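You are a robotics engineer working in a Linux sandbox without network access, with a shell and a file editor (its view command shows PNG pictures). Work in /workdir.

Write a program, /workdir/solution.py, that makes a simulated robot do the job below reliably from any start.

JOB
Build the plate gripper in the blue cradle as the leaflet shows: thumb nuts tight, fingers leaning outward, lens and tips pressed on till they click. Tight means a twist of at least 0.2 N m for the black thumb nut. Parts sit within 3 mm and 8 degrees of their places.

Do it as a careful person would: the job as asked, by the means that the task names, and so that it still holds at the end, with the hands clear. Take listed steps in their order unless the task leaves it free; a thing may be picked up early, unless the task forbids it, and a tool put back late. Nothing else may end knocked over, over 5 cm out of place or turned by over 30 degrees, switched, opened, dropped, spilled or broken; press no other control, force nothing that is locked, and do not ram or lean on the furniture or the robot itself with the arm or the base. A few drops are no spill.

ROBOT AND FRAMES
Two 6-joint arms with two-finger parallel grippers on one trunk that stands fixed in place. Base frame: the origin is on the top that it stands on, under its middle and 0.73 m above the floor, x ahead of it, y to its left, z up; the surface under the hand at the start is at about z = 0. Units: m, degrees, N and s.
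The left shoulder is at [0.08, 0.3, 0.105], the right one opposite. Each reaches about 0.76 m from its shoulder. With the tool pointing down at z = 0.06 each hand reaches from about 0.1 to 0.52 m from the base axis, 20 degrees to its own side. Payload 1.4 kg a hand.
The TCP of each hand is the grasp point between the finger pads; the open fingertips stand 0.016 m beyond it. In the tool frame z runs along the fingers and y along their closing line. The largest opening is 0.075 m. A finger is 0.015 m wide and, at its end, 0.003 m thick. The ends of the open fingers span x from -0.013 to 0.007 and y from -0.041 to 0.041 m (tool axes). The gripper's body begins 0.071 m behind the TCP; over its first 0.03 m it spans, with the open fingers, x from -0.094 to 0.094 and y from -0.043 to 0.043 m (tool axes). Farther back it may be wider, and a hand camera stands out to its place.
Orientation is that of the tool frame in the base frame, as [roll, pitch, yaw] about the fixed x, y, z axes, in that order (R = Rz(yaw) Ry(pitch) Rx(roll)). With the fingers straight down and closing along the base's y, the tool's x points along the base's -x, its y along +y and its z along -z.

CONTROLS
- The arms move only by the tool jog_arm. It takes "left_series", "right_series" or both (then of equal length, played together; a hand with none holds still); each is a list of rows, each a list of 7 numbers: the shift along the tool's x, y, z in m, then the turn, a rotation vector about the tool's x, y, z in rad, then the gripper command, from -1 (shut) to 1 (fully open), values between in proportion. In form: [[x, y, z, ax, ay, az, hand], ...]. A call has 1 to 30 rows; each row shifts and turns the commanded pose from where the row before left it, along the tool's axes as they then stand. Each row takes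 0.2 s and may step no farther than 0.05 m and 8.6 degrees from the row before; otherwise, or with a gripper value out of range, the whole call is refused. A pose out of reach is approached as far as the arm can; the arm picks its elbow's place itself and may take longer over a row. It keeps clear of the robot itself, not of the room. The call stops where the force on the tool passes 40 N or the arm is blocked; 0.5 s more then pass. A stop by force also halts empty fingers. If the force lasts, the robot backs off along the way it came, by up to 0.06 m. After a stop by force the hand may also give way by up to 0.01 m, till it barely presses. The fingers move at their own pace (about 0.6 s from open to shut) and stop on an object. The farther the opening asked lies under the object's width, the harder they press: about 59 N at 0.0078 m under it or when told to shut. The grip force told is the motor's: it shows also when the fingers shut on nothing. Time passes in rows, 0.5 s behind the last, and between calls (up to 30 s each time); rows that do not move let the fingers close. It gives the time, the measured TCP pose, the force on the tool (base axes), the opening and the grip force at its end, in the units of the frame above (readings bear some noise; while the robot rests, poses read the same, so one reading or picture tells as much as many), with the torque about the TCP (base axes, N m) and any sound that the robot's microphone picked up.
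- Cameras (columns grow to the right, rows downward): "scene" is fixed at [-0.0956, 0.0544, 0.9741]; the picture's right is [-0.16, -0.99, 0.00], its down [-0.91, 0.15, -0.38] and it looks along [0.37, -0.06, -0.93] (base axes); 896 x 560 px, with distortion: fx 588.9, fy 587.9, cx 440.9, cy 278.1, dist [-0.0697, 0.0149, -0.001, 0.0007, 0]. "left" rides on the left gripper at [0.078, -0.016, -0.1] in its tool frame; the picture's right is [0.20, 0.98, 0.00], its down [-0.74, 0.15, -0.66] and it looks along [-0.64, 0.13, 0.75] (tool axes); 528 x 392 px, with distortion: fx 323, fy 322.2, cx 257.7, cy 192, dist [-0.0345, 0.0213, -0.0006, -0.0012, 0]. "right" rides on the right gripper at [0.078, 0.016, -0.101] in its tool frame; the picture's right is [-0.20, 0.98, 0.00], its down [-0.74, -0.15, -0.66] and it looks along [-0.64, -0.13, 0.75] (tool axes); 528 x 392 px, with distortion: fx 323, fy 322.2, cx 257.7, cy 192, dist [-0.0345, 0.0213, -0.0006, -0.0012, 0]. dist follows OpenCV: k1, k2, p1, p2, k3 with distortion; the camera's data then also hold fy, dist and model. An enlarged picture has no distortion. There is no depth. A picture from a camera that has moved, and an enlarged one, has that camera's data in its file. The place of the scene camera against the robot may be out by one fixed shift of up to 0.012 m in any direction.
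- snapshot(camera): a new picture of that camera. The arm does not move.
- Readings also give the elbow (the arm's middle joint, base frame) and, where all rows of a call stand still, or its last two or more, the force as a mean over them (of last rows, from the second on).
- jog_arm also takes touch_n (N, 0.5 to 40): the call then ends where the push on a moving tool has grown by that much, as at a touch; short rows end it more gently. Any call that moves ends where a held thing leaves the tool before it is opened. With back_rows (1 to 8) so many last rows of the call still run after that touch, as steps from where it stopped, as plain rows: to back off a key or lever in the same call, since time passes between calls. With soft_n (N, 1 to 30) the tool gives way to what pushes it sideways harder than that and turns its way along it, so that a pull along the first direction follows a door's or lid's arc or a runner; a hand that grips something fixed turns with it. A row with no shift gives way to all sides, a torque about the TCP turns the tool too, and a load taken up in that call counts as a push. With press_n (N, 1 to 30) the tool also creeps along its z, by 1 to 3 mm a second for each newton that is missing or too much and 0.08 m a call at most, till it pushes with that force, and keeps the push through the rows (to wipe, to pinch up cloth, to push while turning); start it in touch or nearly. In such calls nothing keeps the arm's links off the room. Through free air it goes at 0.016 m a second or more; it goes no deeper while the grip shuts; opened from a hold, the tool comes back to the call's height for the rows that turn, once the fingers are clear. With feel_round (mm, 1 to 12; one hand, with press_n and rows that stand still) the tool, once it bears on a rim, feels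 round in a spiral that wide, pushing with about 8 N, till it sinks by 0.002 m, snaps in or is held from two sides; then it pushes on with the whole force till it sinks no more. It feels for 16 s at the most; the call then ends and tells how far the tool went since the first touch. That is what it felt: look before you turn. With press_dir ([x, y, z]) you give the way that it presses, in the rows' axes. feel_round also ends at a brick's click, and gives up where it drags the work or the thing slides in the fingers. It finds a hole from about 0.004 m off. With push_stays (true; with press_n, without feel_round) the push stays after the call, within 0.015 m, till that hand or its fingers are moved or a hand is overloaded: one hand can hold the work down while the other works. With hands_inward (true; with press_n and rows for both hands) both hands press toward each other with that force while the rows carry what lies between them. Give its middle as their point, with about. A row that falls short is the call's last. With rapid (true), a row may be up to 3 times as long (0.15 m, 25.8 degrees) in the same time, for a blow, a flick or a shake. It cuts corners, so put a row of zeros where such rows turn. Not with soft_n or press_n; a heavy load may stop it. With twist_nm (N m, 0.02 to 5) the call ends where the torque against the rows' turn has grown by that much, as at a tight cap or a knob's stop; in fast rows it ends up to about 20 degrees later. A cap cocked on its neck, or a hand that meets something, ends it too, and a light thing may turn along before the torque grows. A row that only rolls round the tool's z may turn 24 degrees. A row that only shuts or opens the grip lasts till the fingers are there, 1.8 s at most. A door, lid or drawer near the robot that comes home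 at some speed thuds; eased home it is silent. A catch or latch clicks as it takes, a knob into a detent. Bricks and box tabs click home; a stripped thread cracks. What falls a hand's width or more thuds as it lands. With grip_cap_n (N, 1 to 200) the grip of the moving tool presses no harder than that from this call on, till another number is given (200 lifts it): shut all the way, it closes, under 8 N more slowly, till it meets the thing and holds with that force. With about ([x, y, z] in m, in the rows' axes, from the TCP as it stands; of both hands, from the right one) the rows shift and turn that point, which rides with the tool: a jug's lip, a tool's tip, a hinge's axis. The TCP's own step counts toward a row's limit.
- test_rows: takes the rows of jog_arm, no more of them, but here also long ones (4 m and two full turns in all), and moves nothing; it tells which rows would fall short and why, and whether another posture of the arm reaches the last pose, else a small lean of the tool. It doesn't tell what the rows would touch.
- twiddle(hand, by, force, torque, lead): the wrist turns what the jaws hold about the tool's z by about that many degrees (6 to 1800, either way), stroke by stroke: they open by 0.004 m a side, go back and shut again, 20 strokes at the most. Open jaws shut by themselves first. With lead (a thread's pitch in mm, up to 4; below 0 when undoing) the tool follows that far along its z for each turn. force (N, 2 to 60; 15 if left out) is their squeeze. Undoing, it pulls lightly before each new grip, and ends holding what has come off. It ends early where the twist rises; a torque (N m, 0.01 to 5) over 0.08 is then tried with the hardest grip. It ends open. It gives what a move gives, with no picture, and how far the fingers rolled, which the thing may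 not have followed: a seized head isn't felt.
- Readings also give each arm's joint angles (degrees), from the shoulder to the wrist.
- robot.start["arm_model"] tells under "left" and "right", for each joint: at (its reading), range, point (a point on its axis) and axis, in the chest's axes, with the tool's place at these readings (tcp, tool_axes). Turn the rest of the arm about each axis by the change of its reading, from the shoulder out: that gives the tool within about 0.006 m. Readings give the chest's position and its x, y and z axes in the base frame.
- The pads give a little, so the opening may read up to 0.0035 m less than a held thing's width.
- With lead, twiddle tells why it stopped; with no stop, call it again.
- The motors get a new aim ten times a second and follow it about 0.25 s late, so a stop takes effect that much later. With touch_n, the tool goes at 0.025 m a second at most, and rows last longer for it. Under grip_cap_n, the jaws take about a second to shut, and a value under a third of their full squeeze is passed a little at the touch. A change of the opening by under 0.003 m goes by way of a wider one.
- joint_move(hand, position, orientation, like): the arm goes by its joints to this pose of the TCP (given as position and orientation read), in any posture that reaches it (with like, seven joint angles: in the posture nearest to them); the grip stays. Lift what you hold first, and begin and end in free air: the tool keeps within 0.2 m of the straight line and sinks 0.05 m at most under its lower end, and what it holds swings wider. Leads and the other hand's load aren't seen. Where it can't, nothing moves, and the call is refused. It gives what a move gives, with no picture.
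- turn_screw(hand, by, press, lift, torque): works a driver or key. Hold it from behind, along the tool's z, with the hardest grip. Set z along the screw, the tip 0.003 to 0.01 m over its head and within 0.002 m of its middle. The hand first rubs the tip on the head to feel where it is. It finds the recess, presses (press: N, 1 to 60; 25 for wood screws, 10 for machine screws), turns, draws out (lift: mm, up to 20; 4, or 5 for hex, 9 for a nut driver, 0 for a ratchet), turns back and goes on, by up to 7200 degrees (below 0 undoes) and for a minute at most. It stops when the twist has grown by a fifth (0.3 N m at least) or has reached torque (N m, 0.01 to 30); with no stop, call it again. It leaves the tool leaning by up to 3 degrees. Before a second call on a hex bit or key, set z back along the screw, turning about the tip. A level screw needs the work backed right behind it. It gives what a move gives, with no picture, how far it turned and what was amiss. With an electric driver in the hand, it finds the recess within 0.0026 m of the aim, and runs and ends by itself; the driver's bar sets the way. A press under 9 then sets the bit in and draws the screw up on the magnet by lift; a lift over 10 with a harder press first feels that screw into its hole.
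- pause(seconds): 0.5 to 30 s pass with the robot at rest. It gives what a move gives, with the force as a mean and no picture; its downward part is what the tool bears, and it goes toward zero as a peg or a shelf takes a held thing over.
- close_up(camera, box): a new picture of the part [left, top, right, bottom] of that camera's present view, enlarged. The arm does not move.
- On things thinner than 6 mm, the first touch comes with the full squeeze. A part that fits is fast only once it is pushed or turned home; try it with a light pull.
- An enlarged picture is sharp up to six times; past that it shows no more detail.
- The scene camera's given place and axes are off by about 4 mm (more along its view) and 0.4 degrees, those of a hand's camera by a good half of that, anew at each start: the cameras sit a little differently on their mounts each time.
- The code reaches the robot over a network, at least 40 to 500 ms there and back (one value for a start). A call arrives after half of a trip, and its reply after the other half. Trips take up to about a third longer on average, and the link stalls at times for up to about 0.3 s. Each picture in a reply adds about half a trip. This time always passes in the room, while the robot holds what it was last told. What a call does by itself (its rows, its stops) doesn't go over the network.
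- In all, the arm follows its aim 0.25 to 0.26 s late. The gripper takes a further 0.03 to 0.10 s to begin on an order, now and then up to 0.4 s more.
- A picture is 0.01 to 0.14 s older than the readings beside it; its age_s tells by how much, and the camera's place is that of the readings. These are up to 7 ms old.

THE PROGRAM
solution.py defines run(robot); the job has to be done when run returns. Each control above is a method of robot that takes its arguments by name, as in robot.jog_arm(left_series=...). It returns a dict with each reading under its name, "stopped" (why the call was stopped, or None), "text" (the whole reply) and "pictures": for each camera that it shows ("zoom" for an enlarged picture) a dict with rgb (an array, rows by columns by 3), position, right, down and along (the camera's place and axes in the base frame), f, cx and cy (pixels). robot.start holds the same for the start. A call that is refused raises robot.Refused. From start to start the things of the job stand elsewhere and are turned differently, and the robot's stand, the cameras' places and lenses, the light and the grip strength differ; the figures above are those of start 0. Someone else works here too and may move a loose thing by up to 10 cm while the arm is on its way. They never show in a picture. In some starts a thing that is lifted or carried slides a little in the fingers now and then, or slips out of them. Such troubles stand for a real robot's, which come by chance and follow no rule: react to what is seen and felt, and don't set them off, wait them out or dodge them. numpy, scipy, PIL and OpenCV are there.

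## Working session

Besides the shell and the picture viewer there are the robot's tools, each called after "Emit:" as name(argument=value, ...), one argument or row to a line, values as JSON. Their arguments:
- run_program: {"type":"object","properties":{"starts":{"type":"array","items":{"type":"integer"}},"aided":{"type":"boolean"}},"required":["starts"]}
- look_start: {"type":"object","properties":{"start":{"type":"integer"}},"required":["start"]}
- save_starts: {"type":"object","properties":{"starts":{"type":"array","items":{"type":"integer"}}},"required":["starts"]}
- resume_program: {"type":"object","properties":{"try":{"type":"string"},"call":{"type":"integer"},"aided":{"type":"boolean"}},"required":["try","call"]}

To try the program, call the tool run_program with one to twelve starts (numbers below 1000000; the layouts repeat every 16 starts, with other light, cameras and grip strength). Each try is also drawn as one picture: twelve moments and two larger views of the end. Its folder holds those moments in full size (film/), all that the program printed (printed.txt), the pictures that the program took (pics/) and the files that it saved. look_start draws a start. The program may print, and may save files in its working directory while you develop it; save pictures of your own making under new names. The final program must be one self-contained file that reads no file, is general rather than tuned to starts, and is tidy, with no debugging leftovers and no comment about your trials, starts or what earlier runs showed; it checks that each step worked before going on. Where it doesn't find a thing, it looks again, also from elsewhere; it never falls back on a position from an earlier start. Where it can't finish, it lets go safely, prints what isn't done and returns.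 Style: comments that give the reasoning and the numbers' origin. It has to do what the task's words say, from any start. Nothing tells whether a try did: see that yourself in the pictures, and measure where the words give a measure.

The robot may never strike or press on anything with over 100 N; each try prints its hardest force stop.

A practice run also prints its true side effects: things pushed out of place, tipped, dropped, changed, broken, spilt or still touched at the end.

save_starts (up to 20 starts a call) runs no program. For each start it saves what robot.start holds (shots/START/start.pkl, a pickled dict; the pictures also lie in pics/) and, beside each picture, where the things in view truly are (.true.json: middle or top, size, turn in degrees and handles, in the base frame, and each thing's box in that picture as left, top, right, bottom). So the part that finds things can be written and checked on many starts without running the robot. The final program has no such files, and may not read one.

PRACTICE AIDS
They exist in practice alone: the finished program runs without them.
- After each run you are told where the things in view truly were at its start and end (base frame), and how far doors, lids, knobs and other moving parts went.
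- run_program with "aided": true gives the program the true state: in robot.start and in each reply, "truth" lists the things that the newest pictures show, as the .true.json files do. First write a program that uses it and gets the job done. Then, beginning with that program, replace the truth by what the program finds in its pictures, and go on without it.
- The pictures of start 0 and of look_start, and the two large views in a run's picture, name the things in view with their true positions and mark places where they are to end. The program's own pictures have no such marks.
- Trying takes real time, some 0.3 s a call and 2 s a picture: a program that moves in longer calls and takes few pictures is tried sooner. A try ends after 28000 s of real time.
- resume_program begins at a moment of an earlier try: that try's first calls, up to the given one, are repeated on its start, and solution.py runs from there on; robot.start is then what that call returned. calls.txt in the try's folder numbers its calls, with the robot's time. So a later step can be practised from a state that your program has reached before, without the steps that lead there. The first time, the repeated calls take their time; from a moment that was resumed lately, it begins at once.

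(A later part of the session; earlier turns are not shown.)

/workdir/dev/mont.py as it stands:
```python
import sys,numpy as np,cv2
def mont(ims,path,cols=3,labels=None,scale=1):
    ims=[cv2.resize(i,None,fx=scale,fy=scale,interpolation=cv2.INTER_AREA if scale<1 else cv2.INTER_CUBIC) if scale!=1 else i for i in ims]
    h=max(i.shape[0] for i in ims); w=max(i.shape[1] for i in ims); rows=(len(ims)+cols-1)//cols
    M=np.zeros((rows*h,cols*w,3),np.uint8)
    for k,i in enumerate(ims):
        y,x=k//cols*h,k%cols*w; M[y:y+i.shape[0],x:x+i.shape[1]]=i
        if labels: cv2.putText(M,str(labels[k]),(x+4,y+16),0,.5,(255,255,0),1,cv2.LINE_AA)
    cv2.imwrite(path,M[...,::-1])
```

View /workdir/pics/m0.png

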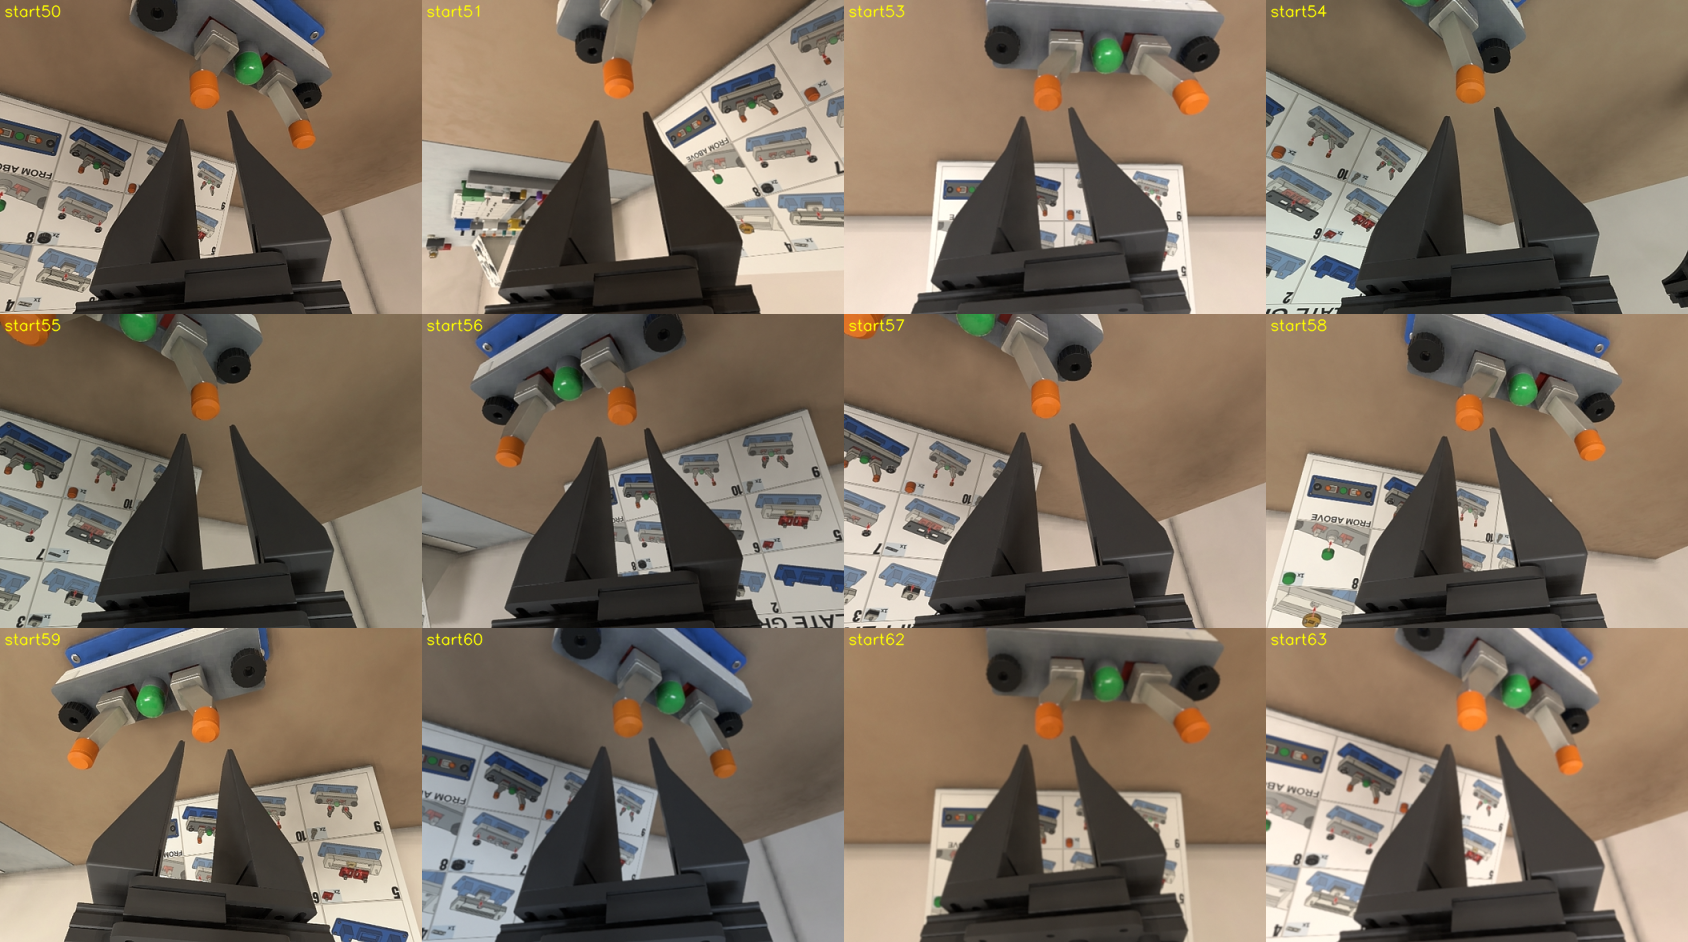

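View /workdir/pics/m1.png

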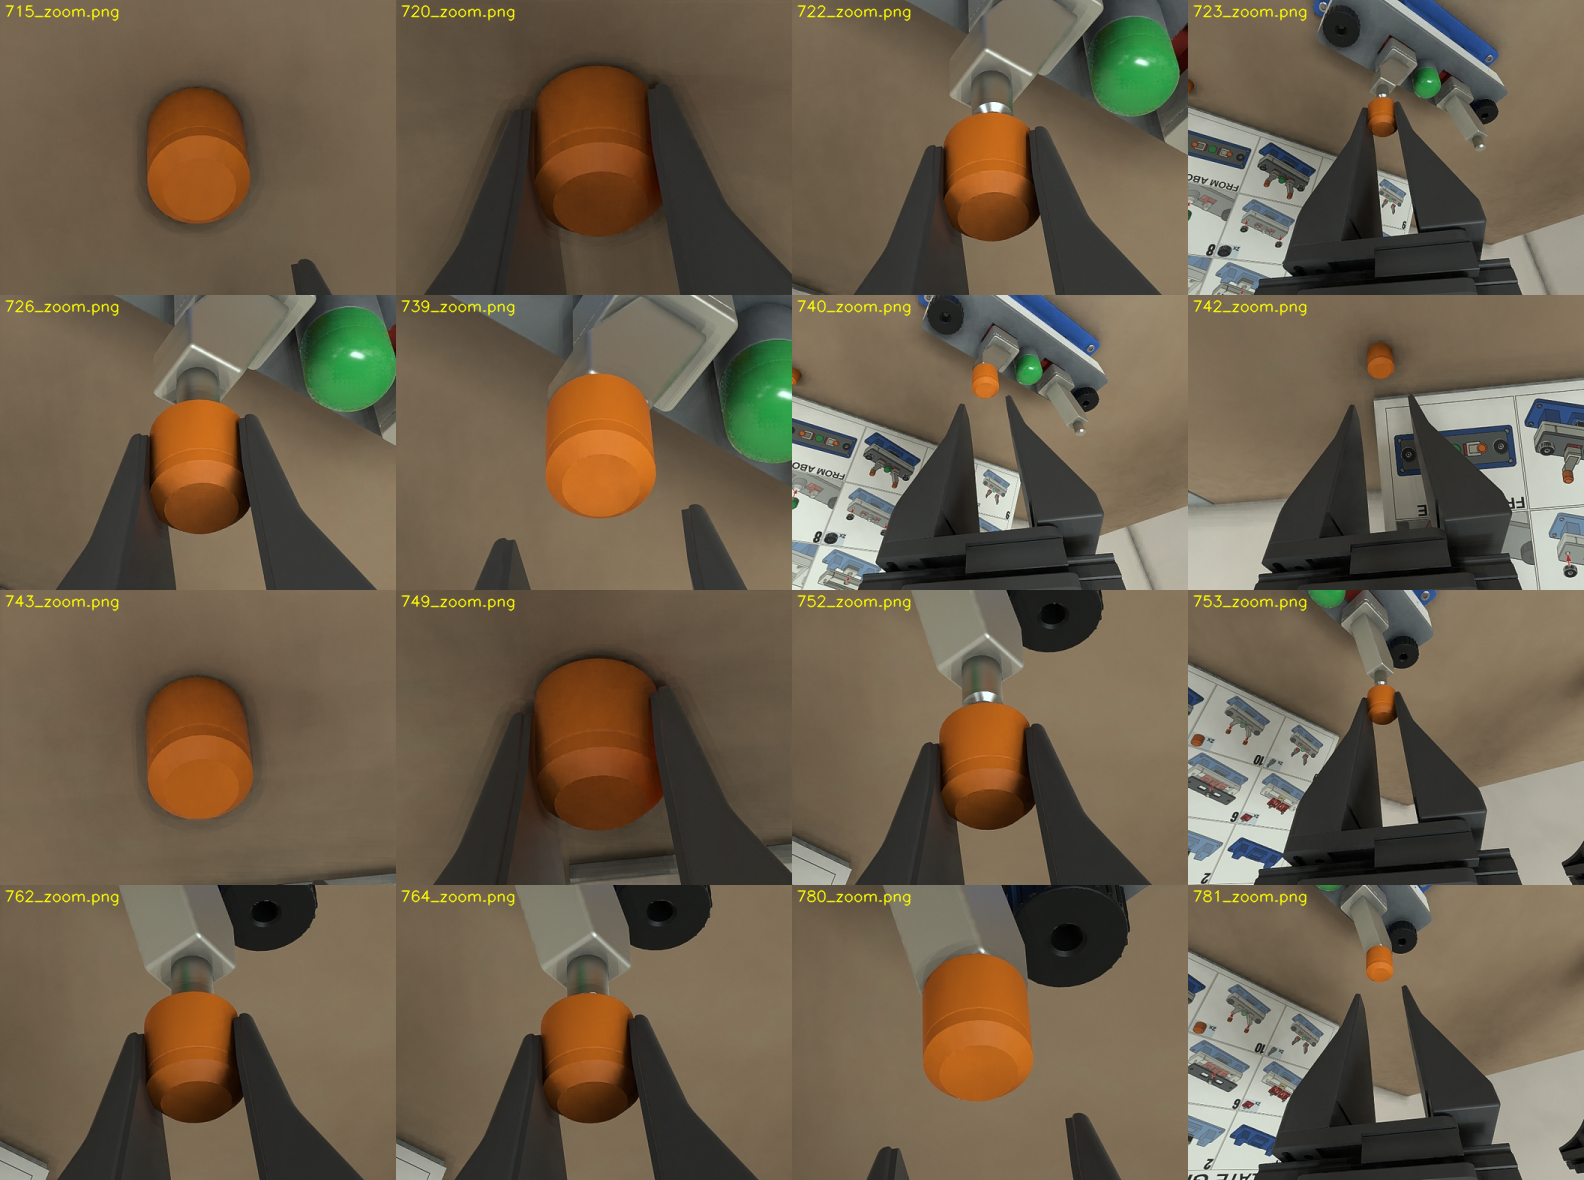

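Emit:
run_program(
  starts=[64,65,66,67,68,69,70,71,72,73,74,189],
)

```text
start 64: the program ran to its end; ended at 1408 s after 669 calls; force stops 0; side effects: none; picture: runs/048_start64/film.png
truly, at the start (base frame, m): drive motor middle [0.193, 0.126, 0.025], turned -164.0 degrees; gripper housing middle [0.323, 0.263, 0.02], turned -22.0 degrees; crank disc middle [0.406, 0.086, 0.008], turned 112.0 degrees; gripper cover middle [0.38, -0.088, 0.014], turned -82.0 degrees; jaw slider middle [0.472, -0.058, 0.017], turned -112.0 degrees; gripper finger middle [0.384, -0.281, 0.032], turned 104.0 degrees; jaw slider middle [0.386, -0.221, 0.017], turned -98.0 degrees; gripper finger middle [0.219, -0.21, 0.032], turned 161.0 degrees; lamp lens middle [0.18, -0.316, 0.009], turned 111.0 degrees; finger tip middle [0.359, -0.383, 0.009], turned -60.0 degrees; black thumb nut middle [0.441, -0.275, 0.008], turned 70.0 degrees; finger tip middle [0.505, -0.144, 0.009], turned -67.0 degrees; leaflet middle [0.634, -0.12, 0.133], turned -90.0 degrees
truly, at the end (base frame, m): drive motor middle [0.295, -0.12, 0.033], turned -90.0 degrees; gripper housing middle [0.295, -0.12, 0.062], turned -90.0 degrees; gripper cover middle [0.294, -0.12, 0.08], turned -90.0 degrees; jaw slider middle [0.294, -0.142, 0.076], turned -90.0 degrees; gripper finger middle [0.294, -0.155, 0.112], turned -90.0 degrees; jaw slider middle [0.294, -0.096, 0.076], turned 90.0 degrees; gripper finger middle [0.294, -0.083, 0.112], turned 90.0 degrees; lamp lens middle [0.294, -0.12, 0.095], turned -171.0 degrees; black thumb nut middle [0.295, -0.042, 0.081], turned -168.0 degrees; finger tip middle [0.294, -0.165, 0.142], turned -12.0 degrees; black thumb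 nut middle [0.295, -0.198, 0.081], turned 58.0 degrees; finger tip middle [0.294, -0.073, 0.142], turned -97.0 degrees; standard vial middle [0.285, -0.74, 0.033], turned -90.0 degrees; standard vial middle [0.325, -0.74, 0.033], turned -90.0 degrees; teach pin middle [0.365, -0.74, 0.03], turned -90.0 degrees; level probe middle [0.405, -0.74, 0.03], turned -90.0 degrees
Setback: the place for the housing is not to be made out
The gripper is built.

start 65: the program ran to its end; ended at 1449 s after 685 calls; force stops 0; side effects: none; picture: runs/048_start65/film.png
truly, at the start (base frame, m): drive motor middle [0.164, 0.142, 0.025], turned 8.0 degrees; gripper housing middle [0.4, 0.023, 0.02], turned 88.0 degrees; crank disc middle [0.497, 0.185, 0.008], turned 143.0 degrees; gripper cover middle [0.388, -0.178, 0.014], turned 19.0 degrees; jaw slider middle [0.477, -0.346, 0.017], turned -33.0 degrees; gripper finger middle [0.321, -0.412, 0.032], turned 99.0 degrees; gripper finger middle [0.168, -0.127, 0.032], turned -137.0 degrees; lamp lens middle [0.252, -0.213, 0.009], turned -130.0 degrees; black thumb nut middle [0.131, 0.198, 0.008], turned 5.0 degrees; finger tip middle [0.54, -0.33, 0.009], turned -148.0 degrees; black thumb nut middle [0.374, 0.355, 0.008], turned -105.0 degrees; level probe middle [0.405, -0.64, 0.03], turned -90.0 degrees; leaflet middle [0.634, -0.02, 0.133], turned -90.0 degrees; solvent bottle middle [0.445, -0.64, 0.036], turned -90.0 degrees; heat module middle [0.455, -0.724, 0.021], turned -94.0 degrees
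truly, at the end (base frame, m): drive motor middle [0.295, -0.02, 0.033], turned -90.0 degrees; gripper housing middle [0.295, -0.02, 0.062], turned 90.0 degrees; crank disc middle [0.295, -0.02, 0.058], turned 90.0 degrees; gripper cover middle [0.295, -0.02, 0.08], turned 90.0 degrees; jaw slider middle [0.295, -0.043, 0.076], turned -91.0 degrees; gripper finger middle [0.294, -0.056, 0.112], turned -91.0 degrees; jaw slider middle [0.295, 0.003, 0.076], turned 89.0 degrees; gripper finger middle [0.295, 0.016, 0.112], turned 89.0 degrees; lamp lens middle [0.295, -0.02, 0.095], turned -94.0 degrees; black thumb nut middle [0.295, 0.058, 0.081], turned -63.0 degrees; finger tip middle [0.294, -0.066, 0.142], turned -103.0 degrees; black thumb nut middle [0.295, -0.098, 0.081], turned 154.0 degrees; finger tip middle [0.295, 0.026, 0.142], turned -37.0 degrees; level probe middle [0.405, -0.64, 0.03], turned -90.0 degrees; tool module middle [0.26, -0.721, 0.021], turned -84.0 degrees; solvent bottle middle [0.445, -0.64, 0.036], turned -90.0 degrees
The gripper is built.

start 66: the program ran to its end; ended at 1593 s after 692 calls; force stops 0; side effects: none; picture: runs/048_start66/film.png
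truly, at the start (base frame, m): drive motor middle [0.35, 0.172, 0.025], turned -131.0 degrees; gripper housing middle [0.408, -0.06, 0.02], turned 98.0 degrees; crank disc middle [0.178, 0.299, 0.008], turned -153.0 degrees; gripper cover middle [0.171, -0.222, 0.014], turned -92.0 degrees; jaw slider middle [0.485, 0.218, 0.017], turned 148.0 degrees; gripper finger middle [0.306, -0.233, 0.032], turned 8.0 degrees; jaw slider middle [0.179, -0.065, 0.017], turned -59.0 degrees; gripper finger middle [0.404, -0.258, 0.032], turned 127.0 degrees; lamp lens middle [0.414, -0.333, 0.009], turned 53.0 degrees; black thumb nut middle [0.488, 0.083, 0.008], turned -117.0 degrees; finger tip middle [0.47, -0.214, 0.009], turned 108.0 degrees; black thumb nut middle [0.181, 0.028, 0.008], turned -28.0 degrees; leaflet middle [0.634, -0.02, 0.133], turned -90.0 degrees
truly, at the end (base frame, m): drive motor middle [0.295, -0.02, 0.033], turned 90.0 degrees; gripper housing middle [0.295, -0.02, 0.062], turned 90.0 degrees; gripper cover middle [0.295, -0.02, 0.08], turned -91.0 degrees; jaw slider middle [0.295, -0.042, 0.076], turned -90.0 degrees; gripper finger middle [0.295, 0.017, 0.112], turned 90.0 degrees; jaw slider middle [0.295, 0.004, 0.076], turned 90.0 degrees; gripper finger middle [0.295, -0.055, 0.112], turned -90.0 degrees; lamp lens middle [0.295, -0.02, 0.095], turned 98.0 degrees; black thumb nut middle [0.294, -0.098, 0.081], turned -177.0 degrees; finger tip middle [0.295, -0.065, 0.142], turned 145.0 degrees; black thumb nut middle [0.295, 0.058, 0.081], turned -10.0 degrees; finger tip middle [0.295, 0.027, 0.142], turned 176.0 degrees; standard vial middle [0.285, -0.64, 0.033], turned -90.0 degrees; level probe middle [0.405, -0.64, 0.03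], turned -90.0 degrees; tool module middle [0.26, -0.721, 0.021], turned -84.0 degrees; solvent bottle middle [0.445, -0.64, 0.036], turned -90.0 degrees
Setback: the arm fell short
The gripper is built.

start 67: the program ran to its end; ended at 1926 s after 775 calls; force stops 0; side effects: none; picture: runs/048_start67/film.png
truly, at the start (base frame, m): drive motor middle [0.307, -0.054, 0.025], turned -4.0 degrees; gripper housing middle [0.439, -0.445, 0.02], turned -137.0 degrees; crank disc middle [0.266, -0.098, 0.008], turned 131.0 degrees; gripper cover middle [0.573, -0.534, 0.014], turned -119.0 degrees; jaw slider middle [0.651, -0.273, 0.017], turned -137.0 degrees; gripper finger middle [0.412, -0.283, 0.032], turned 162.0 degrees; jaw slider middle [0.288, -0.233, 0.017], turned 127.0 degrees; gripper finger middle [0.709, -0.367, 0.032], turned -59.0 degrees; lamp lens middle [0.381, -0.042, 0.009], turned 82.0 degrees; black thumb nut middle [0.125, -0.193, 0.008], turned 79.0 degrees; finger tip middle [0.545, -0.163, 0.009], turned 93.0 degrees; black thumb nut middle [0.513, -0.119, 0.008], turned 74.0 degrees; finger tip middle [0.573, -0.237, 0.009], turned 95.0 degrees; leaflet middle [0.674, -0.041, 0.133], turned -47.0 degrees
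truly, at the end (base frame, m): drive motor middle [0.434, -0.23, 0.033], turned -45.0 degrees; gripper housing middle [0.435, -0.23, 0.062], turned 135.0 degrees; gripper cover middle [0.436, -0.23, 0.08], turned -45.0 degrees; jaw slider middle [0.418, -0.213, 0.076], turned 136.0 degrees; gripper finger middle [0.409, -0.204, 0.112], turned 135.0 degrees; jaw slider middle [0.451, -0.245, 0.076], turned -46.0 degrees; gripper finger middle [0.46, -0.255, 0.112], turned -46.0 degrees; lamp lens middle [0.436, -0.23, 0.095], turned 45.0 degrees; black thumb nut middle [0.38, -0.175, 0.081], turned 46.0 degrees; finger tip middle [0.401, -0.197, 0.142], turned 95.0 degrees; black thumb nut middle [0.49, -0.285, 0.081], turned 33.0 degrees; finger tip middle [0.467, -0.262, 0.142], turned 6.0 degrees
Setback: stopped in row 15 (right hand): the held thing left the tool; the commanded pose is now the measured one
The gripper is built.

start 68: the program ran to its end; ended at 1665 s after 711 calls; force stops 0; side effects: none; picture: runs/048_start68/film.png
truly, at the start (base frame, m): drive motor middle [0.213, 0.162, 0.025], turned -176.0 degrees; gripper housing middle [0.184, 0.077, 0.02], turned -167.0 degrees; crank disc middle [0.141, 0.289, 0.008], turned -113.0 degrees; gripper cover middle [0.264, -0.307, 0.014], turned 147.0 degrees; jaw slider middle [0.358, -0.061, 0.017], turned 152.0 degrees; gripper finger middle [0.274, -0.125, 0.032], turned 43.0 degrees; jaw slider middle [0.333, 0.099, 0.017], turned -115.0 degrees; gripper finger middle [0.104, -0.159, 0.032], turned 176.0 degrees; black thumb nut middle [0.282, 0.183, 0.008], turned 17.0 degrees; finger tip middle [0.414, -0.347, 0.009], turned 68.0 degrees; black thumb nut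 middle [-0.004, 0.167, 0.008], turned -159.0 degrees; finger tip middle [0.023, -0.121, 0.009], turned -161.0 degrees; leaflet middle [0.524, -0.059, 0.133], turned -93.0 degrees
truly, at the end (base frame, m): drive motor middle [0.195, -0.07, 0.033], turned 90.0 degrees; gripper housing middle [0.195, -0.07, 0.062], turned -90.0 degrees; gripper cover middle [0.195, -0.069, 0.08], turned -90.0 degrees; jaw slider middle [0.195, -0.047, 0.076], turned 89.0 degrees; gripper finger middle [0.195, -0.034, 0.112], turned 89.0 degrees; jaw slider middle [0.194, -0.093, 0.076], turned -90.0 degrees; gripper finger middle [0.194, -0.106, 0.112], turned -89.0 degrees; lamp lens middle [0.195, -0.069, 0.095], turned -166.0 degrees; black thumb nut middle [0.195, 0.008, 0.081], turned -37.0 degrees; finger tip middle [0.194, -0.116, 0.142], turned 129.0 degrees; black thumb nut middle [0.195, -0.148, 0.081], turned 163.0 degrees; finger tip middle [0.195, -0.024, 0.142], turned -114.0 degrees; standard vial middle [0.185, -0.69, 0.033], turned -90.0 degrees; standard vial middle [0.225, -0.69, 0.033], turned -90.0 degrees; teach pin middle [0.265, -0.69, 0.03], turned -90.0 degrees; tool module middle [0.16, -0.771, 0.021], turned -84.0 degrees
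Setback: the lamp lens does not click
Setback: the arm fell short
The gripper is built.

start 69: the program ran to its end; ended at 1308 s after 622 calls; force stops 0; side effects: none; picture: runs/048_start69/film.png
truly, at the start (base frame, m): drive motor middle [0.356, 0.209, 0.025], turned -125.0 degrees; gripper housing middle [0.413, 0.002, 0.02], turned -121.0 degrees; crank disc middle [0.566, 0.124, 0.008], turned 26.0 degrees; gripper cover middle [0.407, -0.496, 0.014], turned -170.0 degrees; jaw slider middle [0.185, -0.052, 0.017], turned -134.0 degrees; gripper finger middle [0.154, -0.136, 0.032], turned 147.0 degrees; jaw slider middle [0.422, -0.381, 0.017], turned -118.0 degrees; gripper finger middle [0.194, -0.292, 0.032], turned 105.0 degrees; lamp lens middle [0.202, -0.236, 0.009], turned 37.0 degrees; black thumb nut middle [0.403, -0.175, 0.008], turned 109.0 degrees; finger tip middle [0.385, -0.289, 0.009], turned 8.0 degrees; leaflet middle [0.634, -0.17, 0.133], turned -90.0 degrees
truly, at the end (base frame, m): drive motor middle [0.295, -0.17, 0.033], turned 90.0 degrees; gripper housing middle [0.295, -0.17, 0.062], turned -90.0 degrees; crank disc middle [0.295, -0.17, 0.058], turned 90.0 degrees; gripper cover middle [0.295, -0.17, 0.08], turned -90.0 degrees; jaw slider middle [0.295, -0.147, 0.076], turned 90.0 degrees; gripper finger middle [0.295, -0.134, 0.112], turned 90.0 degrees; jaw slider middle [0.295, -0.193, 0.076], turned -90.0 degrees; gripper finger middle [0.294, -0.206, 0.112], turned -90.0 degrees; lamp lens middle [0.295, -0.17, 0.095], turned -9.0 degrees; black thumb nut middle [0.295, -0.248, 0.081], turned 109.0 degrees; finger tip middle [0.294, -0.216, 0.142], turned -177.0 degrees; black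 thumb nut middle [0.295, -0.092, 0.081], turned 93.0 degrees; finger tip middle [0.295, -0.124, 0.142], turned 54.0 degrees; standard vial middle [0.285, -0.79, 0.033], turned -90.0 degrees
The gripper is built.

start 70: the program ran to its end; ended at 1557 s after 678 calls; force stops 0; side effects: none; picture: runs/048_start70/film.png
truly, at the start (base frame, m): drive motor middle [0.491, 0.243, 0.025], turned 58.0 degrees; gripper housing middle [0.256, 0.177, 0.02], turned -16.0 degrees; crank disc middle [0.414, 0.189, 0.008], turned -44.0 degrees; gripper cover middle [0.245, -0.207, 0.014], turned -18.0 degrees; jaw slider middle [0.44, -0.369, 0.017], turned -74.0 degrees; gripper finger middle [0.252, -0.331, 0.032], turned 88.0 degrees; gripper finger middle [0.593, -0.292, 0.032], turned 32.0 degrees; lamp lens middle [0.5, 0.077, 0.009], turned 111.0 degrees; black thumb nut middle [0.37, 0.084, 0.008], turned 26.0 degrees; finger tip middle [0.397, -0.169, 0.009], turned -177.0 degrees; black thumb nut middle [0.396, 0.038, 0.008], turned -88.0 degrees; finger tip middle [0.498, -0.222, 0.009], turned -17.0 degrees; leaflet middle [0.634, -0.02, 0.133], turned -90.0 degrees
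truly, at the end (base frame, m): drive motor middle [0.295, -0.02, 0.033], turned -90.0 degrees; gripper housing middle [0.295, -0.02, 0.062], turned -90.0 degrees; crank disc middle [0.294, -0.02, 0.058], turned -90.0 degrees; gripper cover middle [0.294, -0.02, 0.08], turned 90.0 degrees; gripper finger middle [0.294, 0.016, 0.112], turned 90.0 degrees; jaw slider middle [0.294, 0.003, 0.076], turned 90.0 degrees; gripper finger middle [0.294, -0.056, 0.112], turned -90.0 degrees; lamp lens middle [0.294, -0.02, 0.095], turned 76.0 degrees; black thumb nut middle [0.295, 0.058, 0.081], turned -38.0 degrees; finger tip middle [0.294, 0.026, 0.142], turned -145.0 degrees; black thumb nut middle [0.295, -0.098, 0.081], turned -74.0 degrees; finger tip middle [0.294, -0.066, 0.142], turned 87.0 degrees; level probe middle [0.405, -0.64, 0.03], turned -90.0 degrees; tool module middle [0.26, -0.721, 0.021], turned -84.0 degrees; solvent bottle middle [0.445, -0.64, 0.036], turned -90.0 degrees; heat module middle [0.455, -0.724, 0.021], turned -94.0 degrees
Setback: stopped in row 9 (left hand): the held thing left the tool; the commanded pose is now the measured one
Setback: stopped in row 10 (left hand): the held thing left the tool; the commanded pose is now the measured one
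The gripper is built.

start 71: the program ran to its end; ended at 1482 s after 667 calls; force stops 0; side effects: none; picture: runs/048_start71/film.png
truly, at the start (base frame, m): drive motor middle [0.508, 0.236, 0.025], turned 105.0 degrees; gripper housing middle [0.351, 0.157, 0.02], turned -4.0 degrees; crank disc middle [0.134, 0.224, 0.008], turned 101.0 degrees; gripper cover middle [0.153, -0.067, 0.014], turned 79.0 degrees; jaw slider middle [0.463, -0.089, 0.017], turned 53.0 degrees; gripper finger middle [0.334, -0.269, 0.032], turned -74.0 degrees; jaw slider middle [0.212, 0.224, 0.017], turned 166.0 degrees; gripper finger middle [0.405, -0.387, 0.032], turned 112.0 degrees; lamp lens middle [0.483, 0.145, 0.009], turned 3.0 degrees; black thumb nut middle [0.185, 0.066, 0.008], turned -31.0 degrees; finger tip middle [0.366, 0.097, 0.009], turned 146.0 degrees; black thumb nut middle [0.458, 0.063, 0.008], turned -11.0 degrees; finger tip middle [0.318, -0.329, 0.009], turned -95.0 degrees; leaflet middle [0.634, -0.02, 0.133], turned -90.0 degrees; solvent bottle middle [0.445, -0.64, 0.036], turned -90.0 degrees; standard vial middle [0.325, -0.64, 0.033], turned -90.0 degrees
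truly, at the end (base frame, m): drive motor middle [0.295, -0.02, 0.033], turned 90.0 degrees; gripper housing middle [0.295, -0.02, 0.062], turned -90.0 degrees; gripper cover middle [0.294, -0.02, 0.08], turned 90.0 degrees; jaw slider middle [0.294, -0.042, 0.076], turned -90.0 degrees; gripper finger middle [0.295, 0.017, 0.112], turned 92.0 degrees; jaw slider middle [0.295, 0.004, 0.076], turned 92.0 degrees; gripper finger middle [0.294, -0.055, 0.112], turned -90.0 degrees; lamp lens middle [0.294, -0.02, 0.095], turned -2.0 degrees; black thumb nut middle [0.295, -0.098, 0.081], turned -79.0 degrees; finger tip middle [0.294, 0.027, 0.142], turned 147.0 degrees; black thumb nut middle [0.295, 0.058, 0.081], turned -52.0 degrees; finger tip middle [0.294, -0.065, 0.142], turned -47.0 degrees; level probe middle [0.405, -0.64, 0.03], turned -90.0 degrees; tool module middle [0.26, -0.721, 0.021], turned -84.0 degrees; solvent bottle middle [0.445, -0.64, 0.036], turned -90.0 degrees; heat module middle [0.455, -0.724, 0.021], turned -94.0 degrees
Setback: the arm fell short
The gripper is built.

start 72: the program ran to its end; ended at 1327 s after 673 calls; force stops 0; side effects: none; picture: runs/048_start72/film.png
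truly, at the start (base frame, m): drive motor middle [0.184, 0.113, 0.025], turned 161.0 degrees; gripper housing middle [0.263, 0.011, 0.02], turned 47.0 degrees; crank disc middle [0.33, -0.264, 0.008], turned -165.0 degrees; gripper cover middle [0.338, -0.433, 0.014], turned -166.0 degrees; jaw slider middle [0.623, -0.432, 0.017], turned 56.0 degrees; gripper finger middle [0.498, -0.141, 0.032], turned -10.0 degrees; jaw slider middle [0.542, -0.257, 0.017], turned -132.0 degrees; gripper finger middle [0.507, -0.392, 0.032], turned 161.0 degrees; lamp lens middle [0.368, 0.091, 0.009], turned -21.0 degrees; black thumb nut middle [0.405, -0.034, 0.008], turned -36.0 degrees; finger tip middle [0.454, 0.024, 0.009], turned -71.0 degrees; black thumb nut middle [0.234, -0.143, 0.008], turned -3.0 degrees; finger tip middle [0.508, -0.006, 0.009], turned 171.0 degrees; leaflet middle [0.604, 0.08, 0.133], turned -45.0 degrees
truly, at the end (base frame, m): drive motor middle [0.364, -0.159, 0.033], turned -45.0 degrees; gripper housing middle [0.364, -0.159, 0.062], turned -45.0 degrees; gripper cover middle [0.363, -0.16, 0.08], turned -45.0 degrees; jaw slider middle [0.347, -0.144, 0.076], turned 135.0 degrees; gripper finger middle [0.389, -0.185, 0.112], turned -45.0 degrees; jaw slider middle [0.38, -0.176, 0.076], turned -45.0 degrees; gripper finger middle [0.338, -0.135, 0.112], turned 135.0 degrees; lamp lens middle [0.363, -0.16, 0.095], turned -46.0 degrees; black thumb nut middle [0.419, -0.214, 0.081], turned -86.0 degrees; finger tip middle [0.331, -0.128, 0.142], turned -72.0 degrees; black thumb nut middle [0.309, -0.104, 0.081], turned -25.0 degrees; finger tip middle [0.396, -0.193, 0.142], turned 158.0 degrees
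Setback: stopped in row 15 (right hand): the held thing left the tool; the commanded pose is now the measured one
The gripper is built.

start 73: the program ran to its end; ended at 1469 s after 670 calls; force stops 0; side effects: none; picture: runs/048_start73/film.png
truly, at the start (base frame, m): drive motor middle [0.4, 0.142, 0.025], turned -19.0 degrees; gripper housing middle [0.248, 0.123, 0.02], turned -149.0 degrees; crank disc middle [0.453, 0.216, 0.008], turned -108.0 degrees; gripper cover middle [0.135, -0.088, 0.014], turned -71.0 degrees; jaw slider middle [0.394, -0.076, 0.017], turned 96.0 degrees; gripper finger middle [0.385, -0.398, 0.032], turned -135.0 degrees; jaw slider middle [0.408, -0.153, 0.017], turned 127.0 degrees; gripper finger middle [0.478, -0.118, 0.032], turned 41.0 degrees; lamp lens middle [0.358, -0.217, 0.009], turned -63.0 degrees; black thumb nut middle [0.232, 0.273, 0.008], turned -142.0 degrees; finger tip middle [0.393, 0.051, 0.009], turned -144.0 degrees; black thumb nut middle [0.283, 0.334, 0.008], turned -56.0 degrees; finger tip middle [0.37, -0.311, 0.009], turned 46.0 degrees; level probe middle [0.405, -0.64, 0.03], turned -90.0 degrees; teach pin middle [0.365, -0.64, 0.03], turned -90.0 degrees; leaflet middle [0.634, -0.02, 0.133], turned -90.0 degrees
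truly, at the end (base frame, m): drive motor middle [0.295, -0.02, 0.033], turned -90.0 degrees; gripper housing middle [0.295, -0.02, 0.062], turned 90.0 degrees; crank disc middle [0.294, -0.02, 0.058], turned -90.0 degrees; gripper cover middle [0.295, -0.021, 0.08], turned -90.0 degrees; jaw slider middle [0.294, -0.043, 0.076], turned -90.0 degrees; gripper finger middle [0.294, -0.056, 0.112], turned -90.0 degrees; jaw slider middle [0.295, 0.003, 0.076], turned 89.0 degrees; gripper finger middle [0.295, 0.016, 0.112], turned 89.0 degrees; lamp lens middle [0.295, -0.021, 0.095], turned -37.0 degrees; black thumb nut middle [0.294, -0.098, 0.081], turned 118.0 degrees; finger tip middle [0.294, -0.066, 0.142], turned -169.0 degrees; black thumb nut middle [0.295, 0.058, 0.081], turned -145.0 degrees; finger tip middle [0.295, 0.026, 0.142], turned 93.0 degrees; standard vial middle [0.285, -0.64, 0.033], turned -90.0 degrees; standard vial middle [0.325, -0.64, 0.033], turned -90.0 degrees; teach pin middle [0.365, -0.64, 0.03], turned -90.0 degrees
Setback: stopped in row 9 (left hand): the held thing left the tool; the commanded pose is now the measured one
The gripper is built.

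start 74: the program ran to its end; ended at 1686 s after 721 calls; force stops 0; side effects: none; picture: runs/048_start74/film.png
truly, at the start (base frame, m): drive motor middle [0.205, 0.15, 0.025], turned -24.0 degrees; gripper housing middle [0.236, 0.046, 0.02], turned -168.0 degrees; crank disc middle [0.462, 0.105, 0.008], turned 98.0 degrees; gripper cover middle [0.231, -0.336, 0.014], turned -6.0 degrees; jaw slider middle [0.433, -0.052, 0.017], turned 16.0 degrees; gripper finger middle [0.241, -0.247, 0.032], turned 170.0 degrees; jaw slider middle [0.159, -0.071, 0.017], turned -173.0 degrees; gripper finger middle [0.438, -0.299, 0.032], turned -156.0 degrees; lamp lens middle [0.496, -0.241, 0.009], turned 166.0 degrees; black thumb nut middle [0.392, 0.12, 0.008], turned -107.0 degrees; finger tip middle [0.501, -0.291, 0.009], turned -171.0 degrees; black thumb nut middle [0.43, -0.147, 0.008], turned 62.0 degrees; finger tip middle [0.362, -0.288, 0.009], turned 85.0 degrees; leaflet middle [0.634, -0.12, 0.133], turned -90.0 degrees
truly, at the end (base frame, m): gripper housing middle [0.295, -0.12, 0.062], turned -90.0 degrees; crank disc middle [0.295, -0.119, 0.058], turned 90.0 degrees; gripper cover middle [0.294, -0.12, 0.08], turned 90.0 degrees; gripper finger middle [0.294, -0.084, 0.112], turned 90.0 degrees; jaw slider middle [0.295, -0.096, 0.076], turned 90.0 degrees; gripper finger middle [0.294, -0.156, 0.112], turned -91.0 degrees; lamp lens middle [0.294, -0.12, 0.095], turned 134.0 degrees; black thumb nut middle [0.294, -0.198, 0.081], turned 148.0 degrees; finger tip middle [0.294, -0.074, 0.143], turned -62.0 degrees; black thumb nut middle [0.295, -0.042, 0.081], turned 48.0 degrees; finger tip middle [0.294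, -0.166, 0.142], turned 117.0 degrees; standard vial middle [0.285, -0.74, 0.033], turned -90.0 degrees
Setback: stopped in row 10 (right hand): the held thing left the tool; the commanded pose is now the measured one
The gripper is built.

start 189: the program ran to its end; ended at 1687 s after 698 calls; force stops 0; side effects: none; picture: runs/048_start189/film.png
truly, at the start (base frame, m): drive motor middle [0.266, -0.294, 0.025], turned -176.0 degrees; gripper housing middle [0.249, 0.035, 0.02], turned 30.0 degrees; crank disc middle [0.467, -0.069, 0.008], turned 170.0 degrees; gripper cover middle [0.462, -0.474, 0.014], turned -104.0 degrees; jaw slider middle [0.369, -0.051, 0.017], turned -154.0 degrees; gripper finger middle [0.52, -0.138, 0.032], turned -171.0 degrees; jaw slider middle [0.545, -0.232, 0.017], turned -60.0 degrees; gripper finger middle [0.653, -0.339, 0.032], turned 171.0 degrees; lamp lens middle [0.621, -0.28, 0.009], turned 140.0 degrees; black thumb nut middle [0.277, 0.211, 0.008], turned 164.0 degrees; finger tip middle [0.556, -0.087, 0.009], turned 146.0 degrees; black thumb nut middle [0.312, -0.017, 0.008], turned -64.0 degrees; finger tip middle [0.751, -0.141, 0.009], turned -131.0 degrees; leaflet middle [0.604, 0.08, 0.133], turned -45.0 degrees
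truly, at the end (base frame, m): drive motor middle [0.364, -0.159, 0.033], turned 135.0 degrees; gripper housing middle [0.364, -0.159, 0.062], turned -45.0 degrees; gripper cover middle [0.363, -0.159, 0.08], turned -45.0 degrees; jaw slider middle [0.38, -0.175, 0.076], turned -46.0 degrees; gripper finger middle [0.338, -0.134, 0.112], turned 135.0 degrees; jaw slider middle [0.347, -0.143, 0.076], turned 135.0 degrees; gripper finger middle [0.389, -0.185, 0.112], turned -46.0 degrees; lamp lens middle [0.363, -0.159, 0.095], turned 163.0 degrees; black thumb nut middle [0.309, -0.104, 0.081], turned 96.0 degrees; finger tip middle [0.395, -0.192, 0.142], turned 144.0 degrees; black thumb nut middle [0.419, -0.214, 0.081], turned -130.0 degrees; finger tip middle [0.331, -0.127, 0.142], turned -133.0 degrees
The gripper is built.
```

```bash
cd /workdir/dev; md5sum ../solution.py final_047.py; python - <<'E'
import glob,cv2,os
from mont import mont
def pics(d): return sorted(glob.glob(d+'/pics/*_zoom.png'),key=lambda f:int(os.path.basename(f).split('_')[0]))
ims=[];names=[]
for d in sorted(glob.glob('/workdir/runs/048_start*')):
    ims.append(cv2.imread(pics(d)[-1])[...,::-1]); names.append(d.split('_')[-1])
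mont(ims,'/workdir/pics/m0.png',4,names,scale=.7)
fs=pics('/workdir/runs/048_start74')
sel=fs[28:44:2]+fs[-16:][::2]
mont([cv2.imread(f)[...,::-1] for f in sel],'/workdir/pics/m1.png',4,[os.path.basename(f) for f in sel],scale=.65)
E
grep -c "left the tool" ../runs/04[78]_start*/printed.txt | grep -v ":0"; cat ../runs/04[78]_start*/printed.txt | sed 's/row [0-9]* ([a-z]* hand)/row/' | sort | uniq -c; grep -n "open(\|pickle\|hook\|build: skip" ../solution.py
```

```text
261175a9baf06fa8c42058b3a6d2d009  ../solution.py
261175a9baf06fa8c42058b3a6d2d009  final_047.py
../runs/047_start54/printed.txt:2
../runs/047_start56/printed.txt:1
../runs/047_start63/printed.txt:1
../runs/048_start67/printed.txt:1
../runs/048_start70/printed.txt:2
../runs/048_start72/printed.txt:1
../runs/048_start73/printed.txt:1
../runs/048_start74/printed.txt:1
     10 Setback: stopped in row: the held thing left the tool; the commanded pose is now the measured one
      4 Setback: the arm fell short
      1 Setback: the finger has shifted in the jaws
      1 Setback: the lamp lens does not click
      1 Setback: the place for the housing is not to be made out
     24 The gripper is built.
```

View /workdir/pics/m0.png

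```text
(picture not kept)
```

View /workdir/pics/m1.png

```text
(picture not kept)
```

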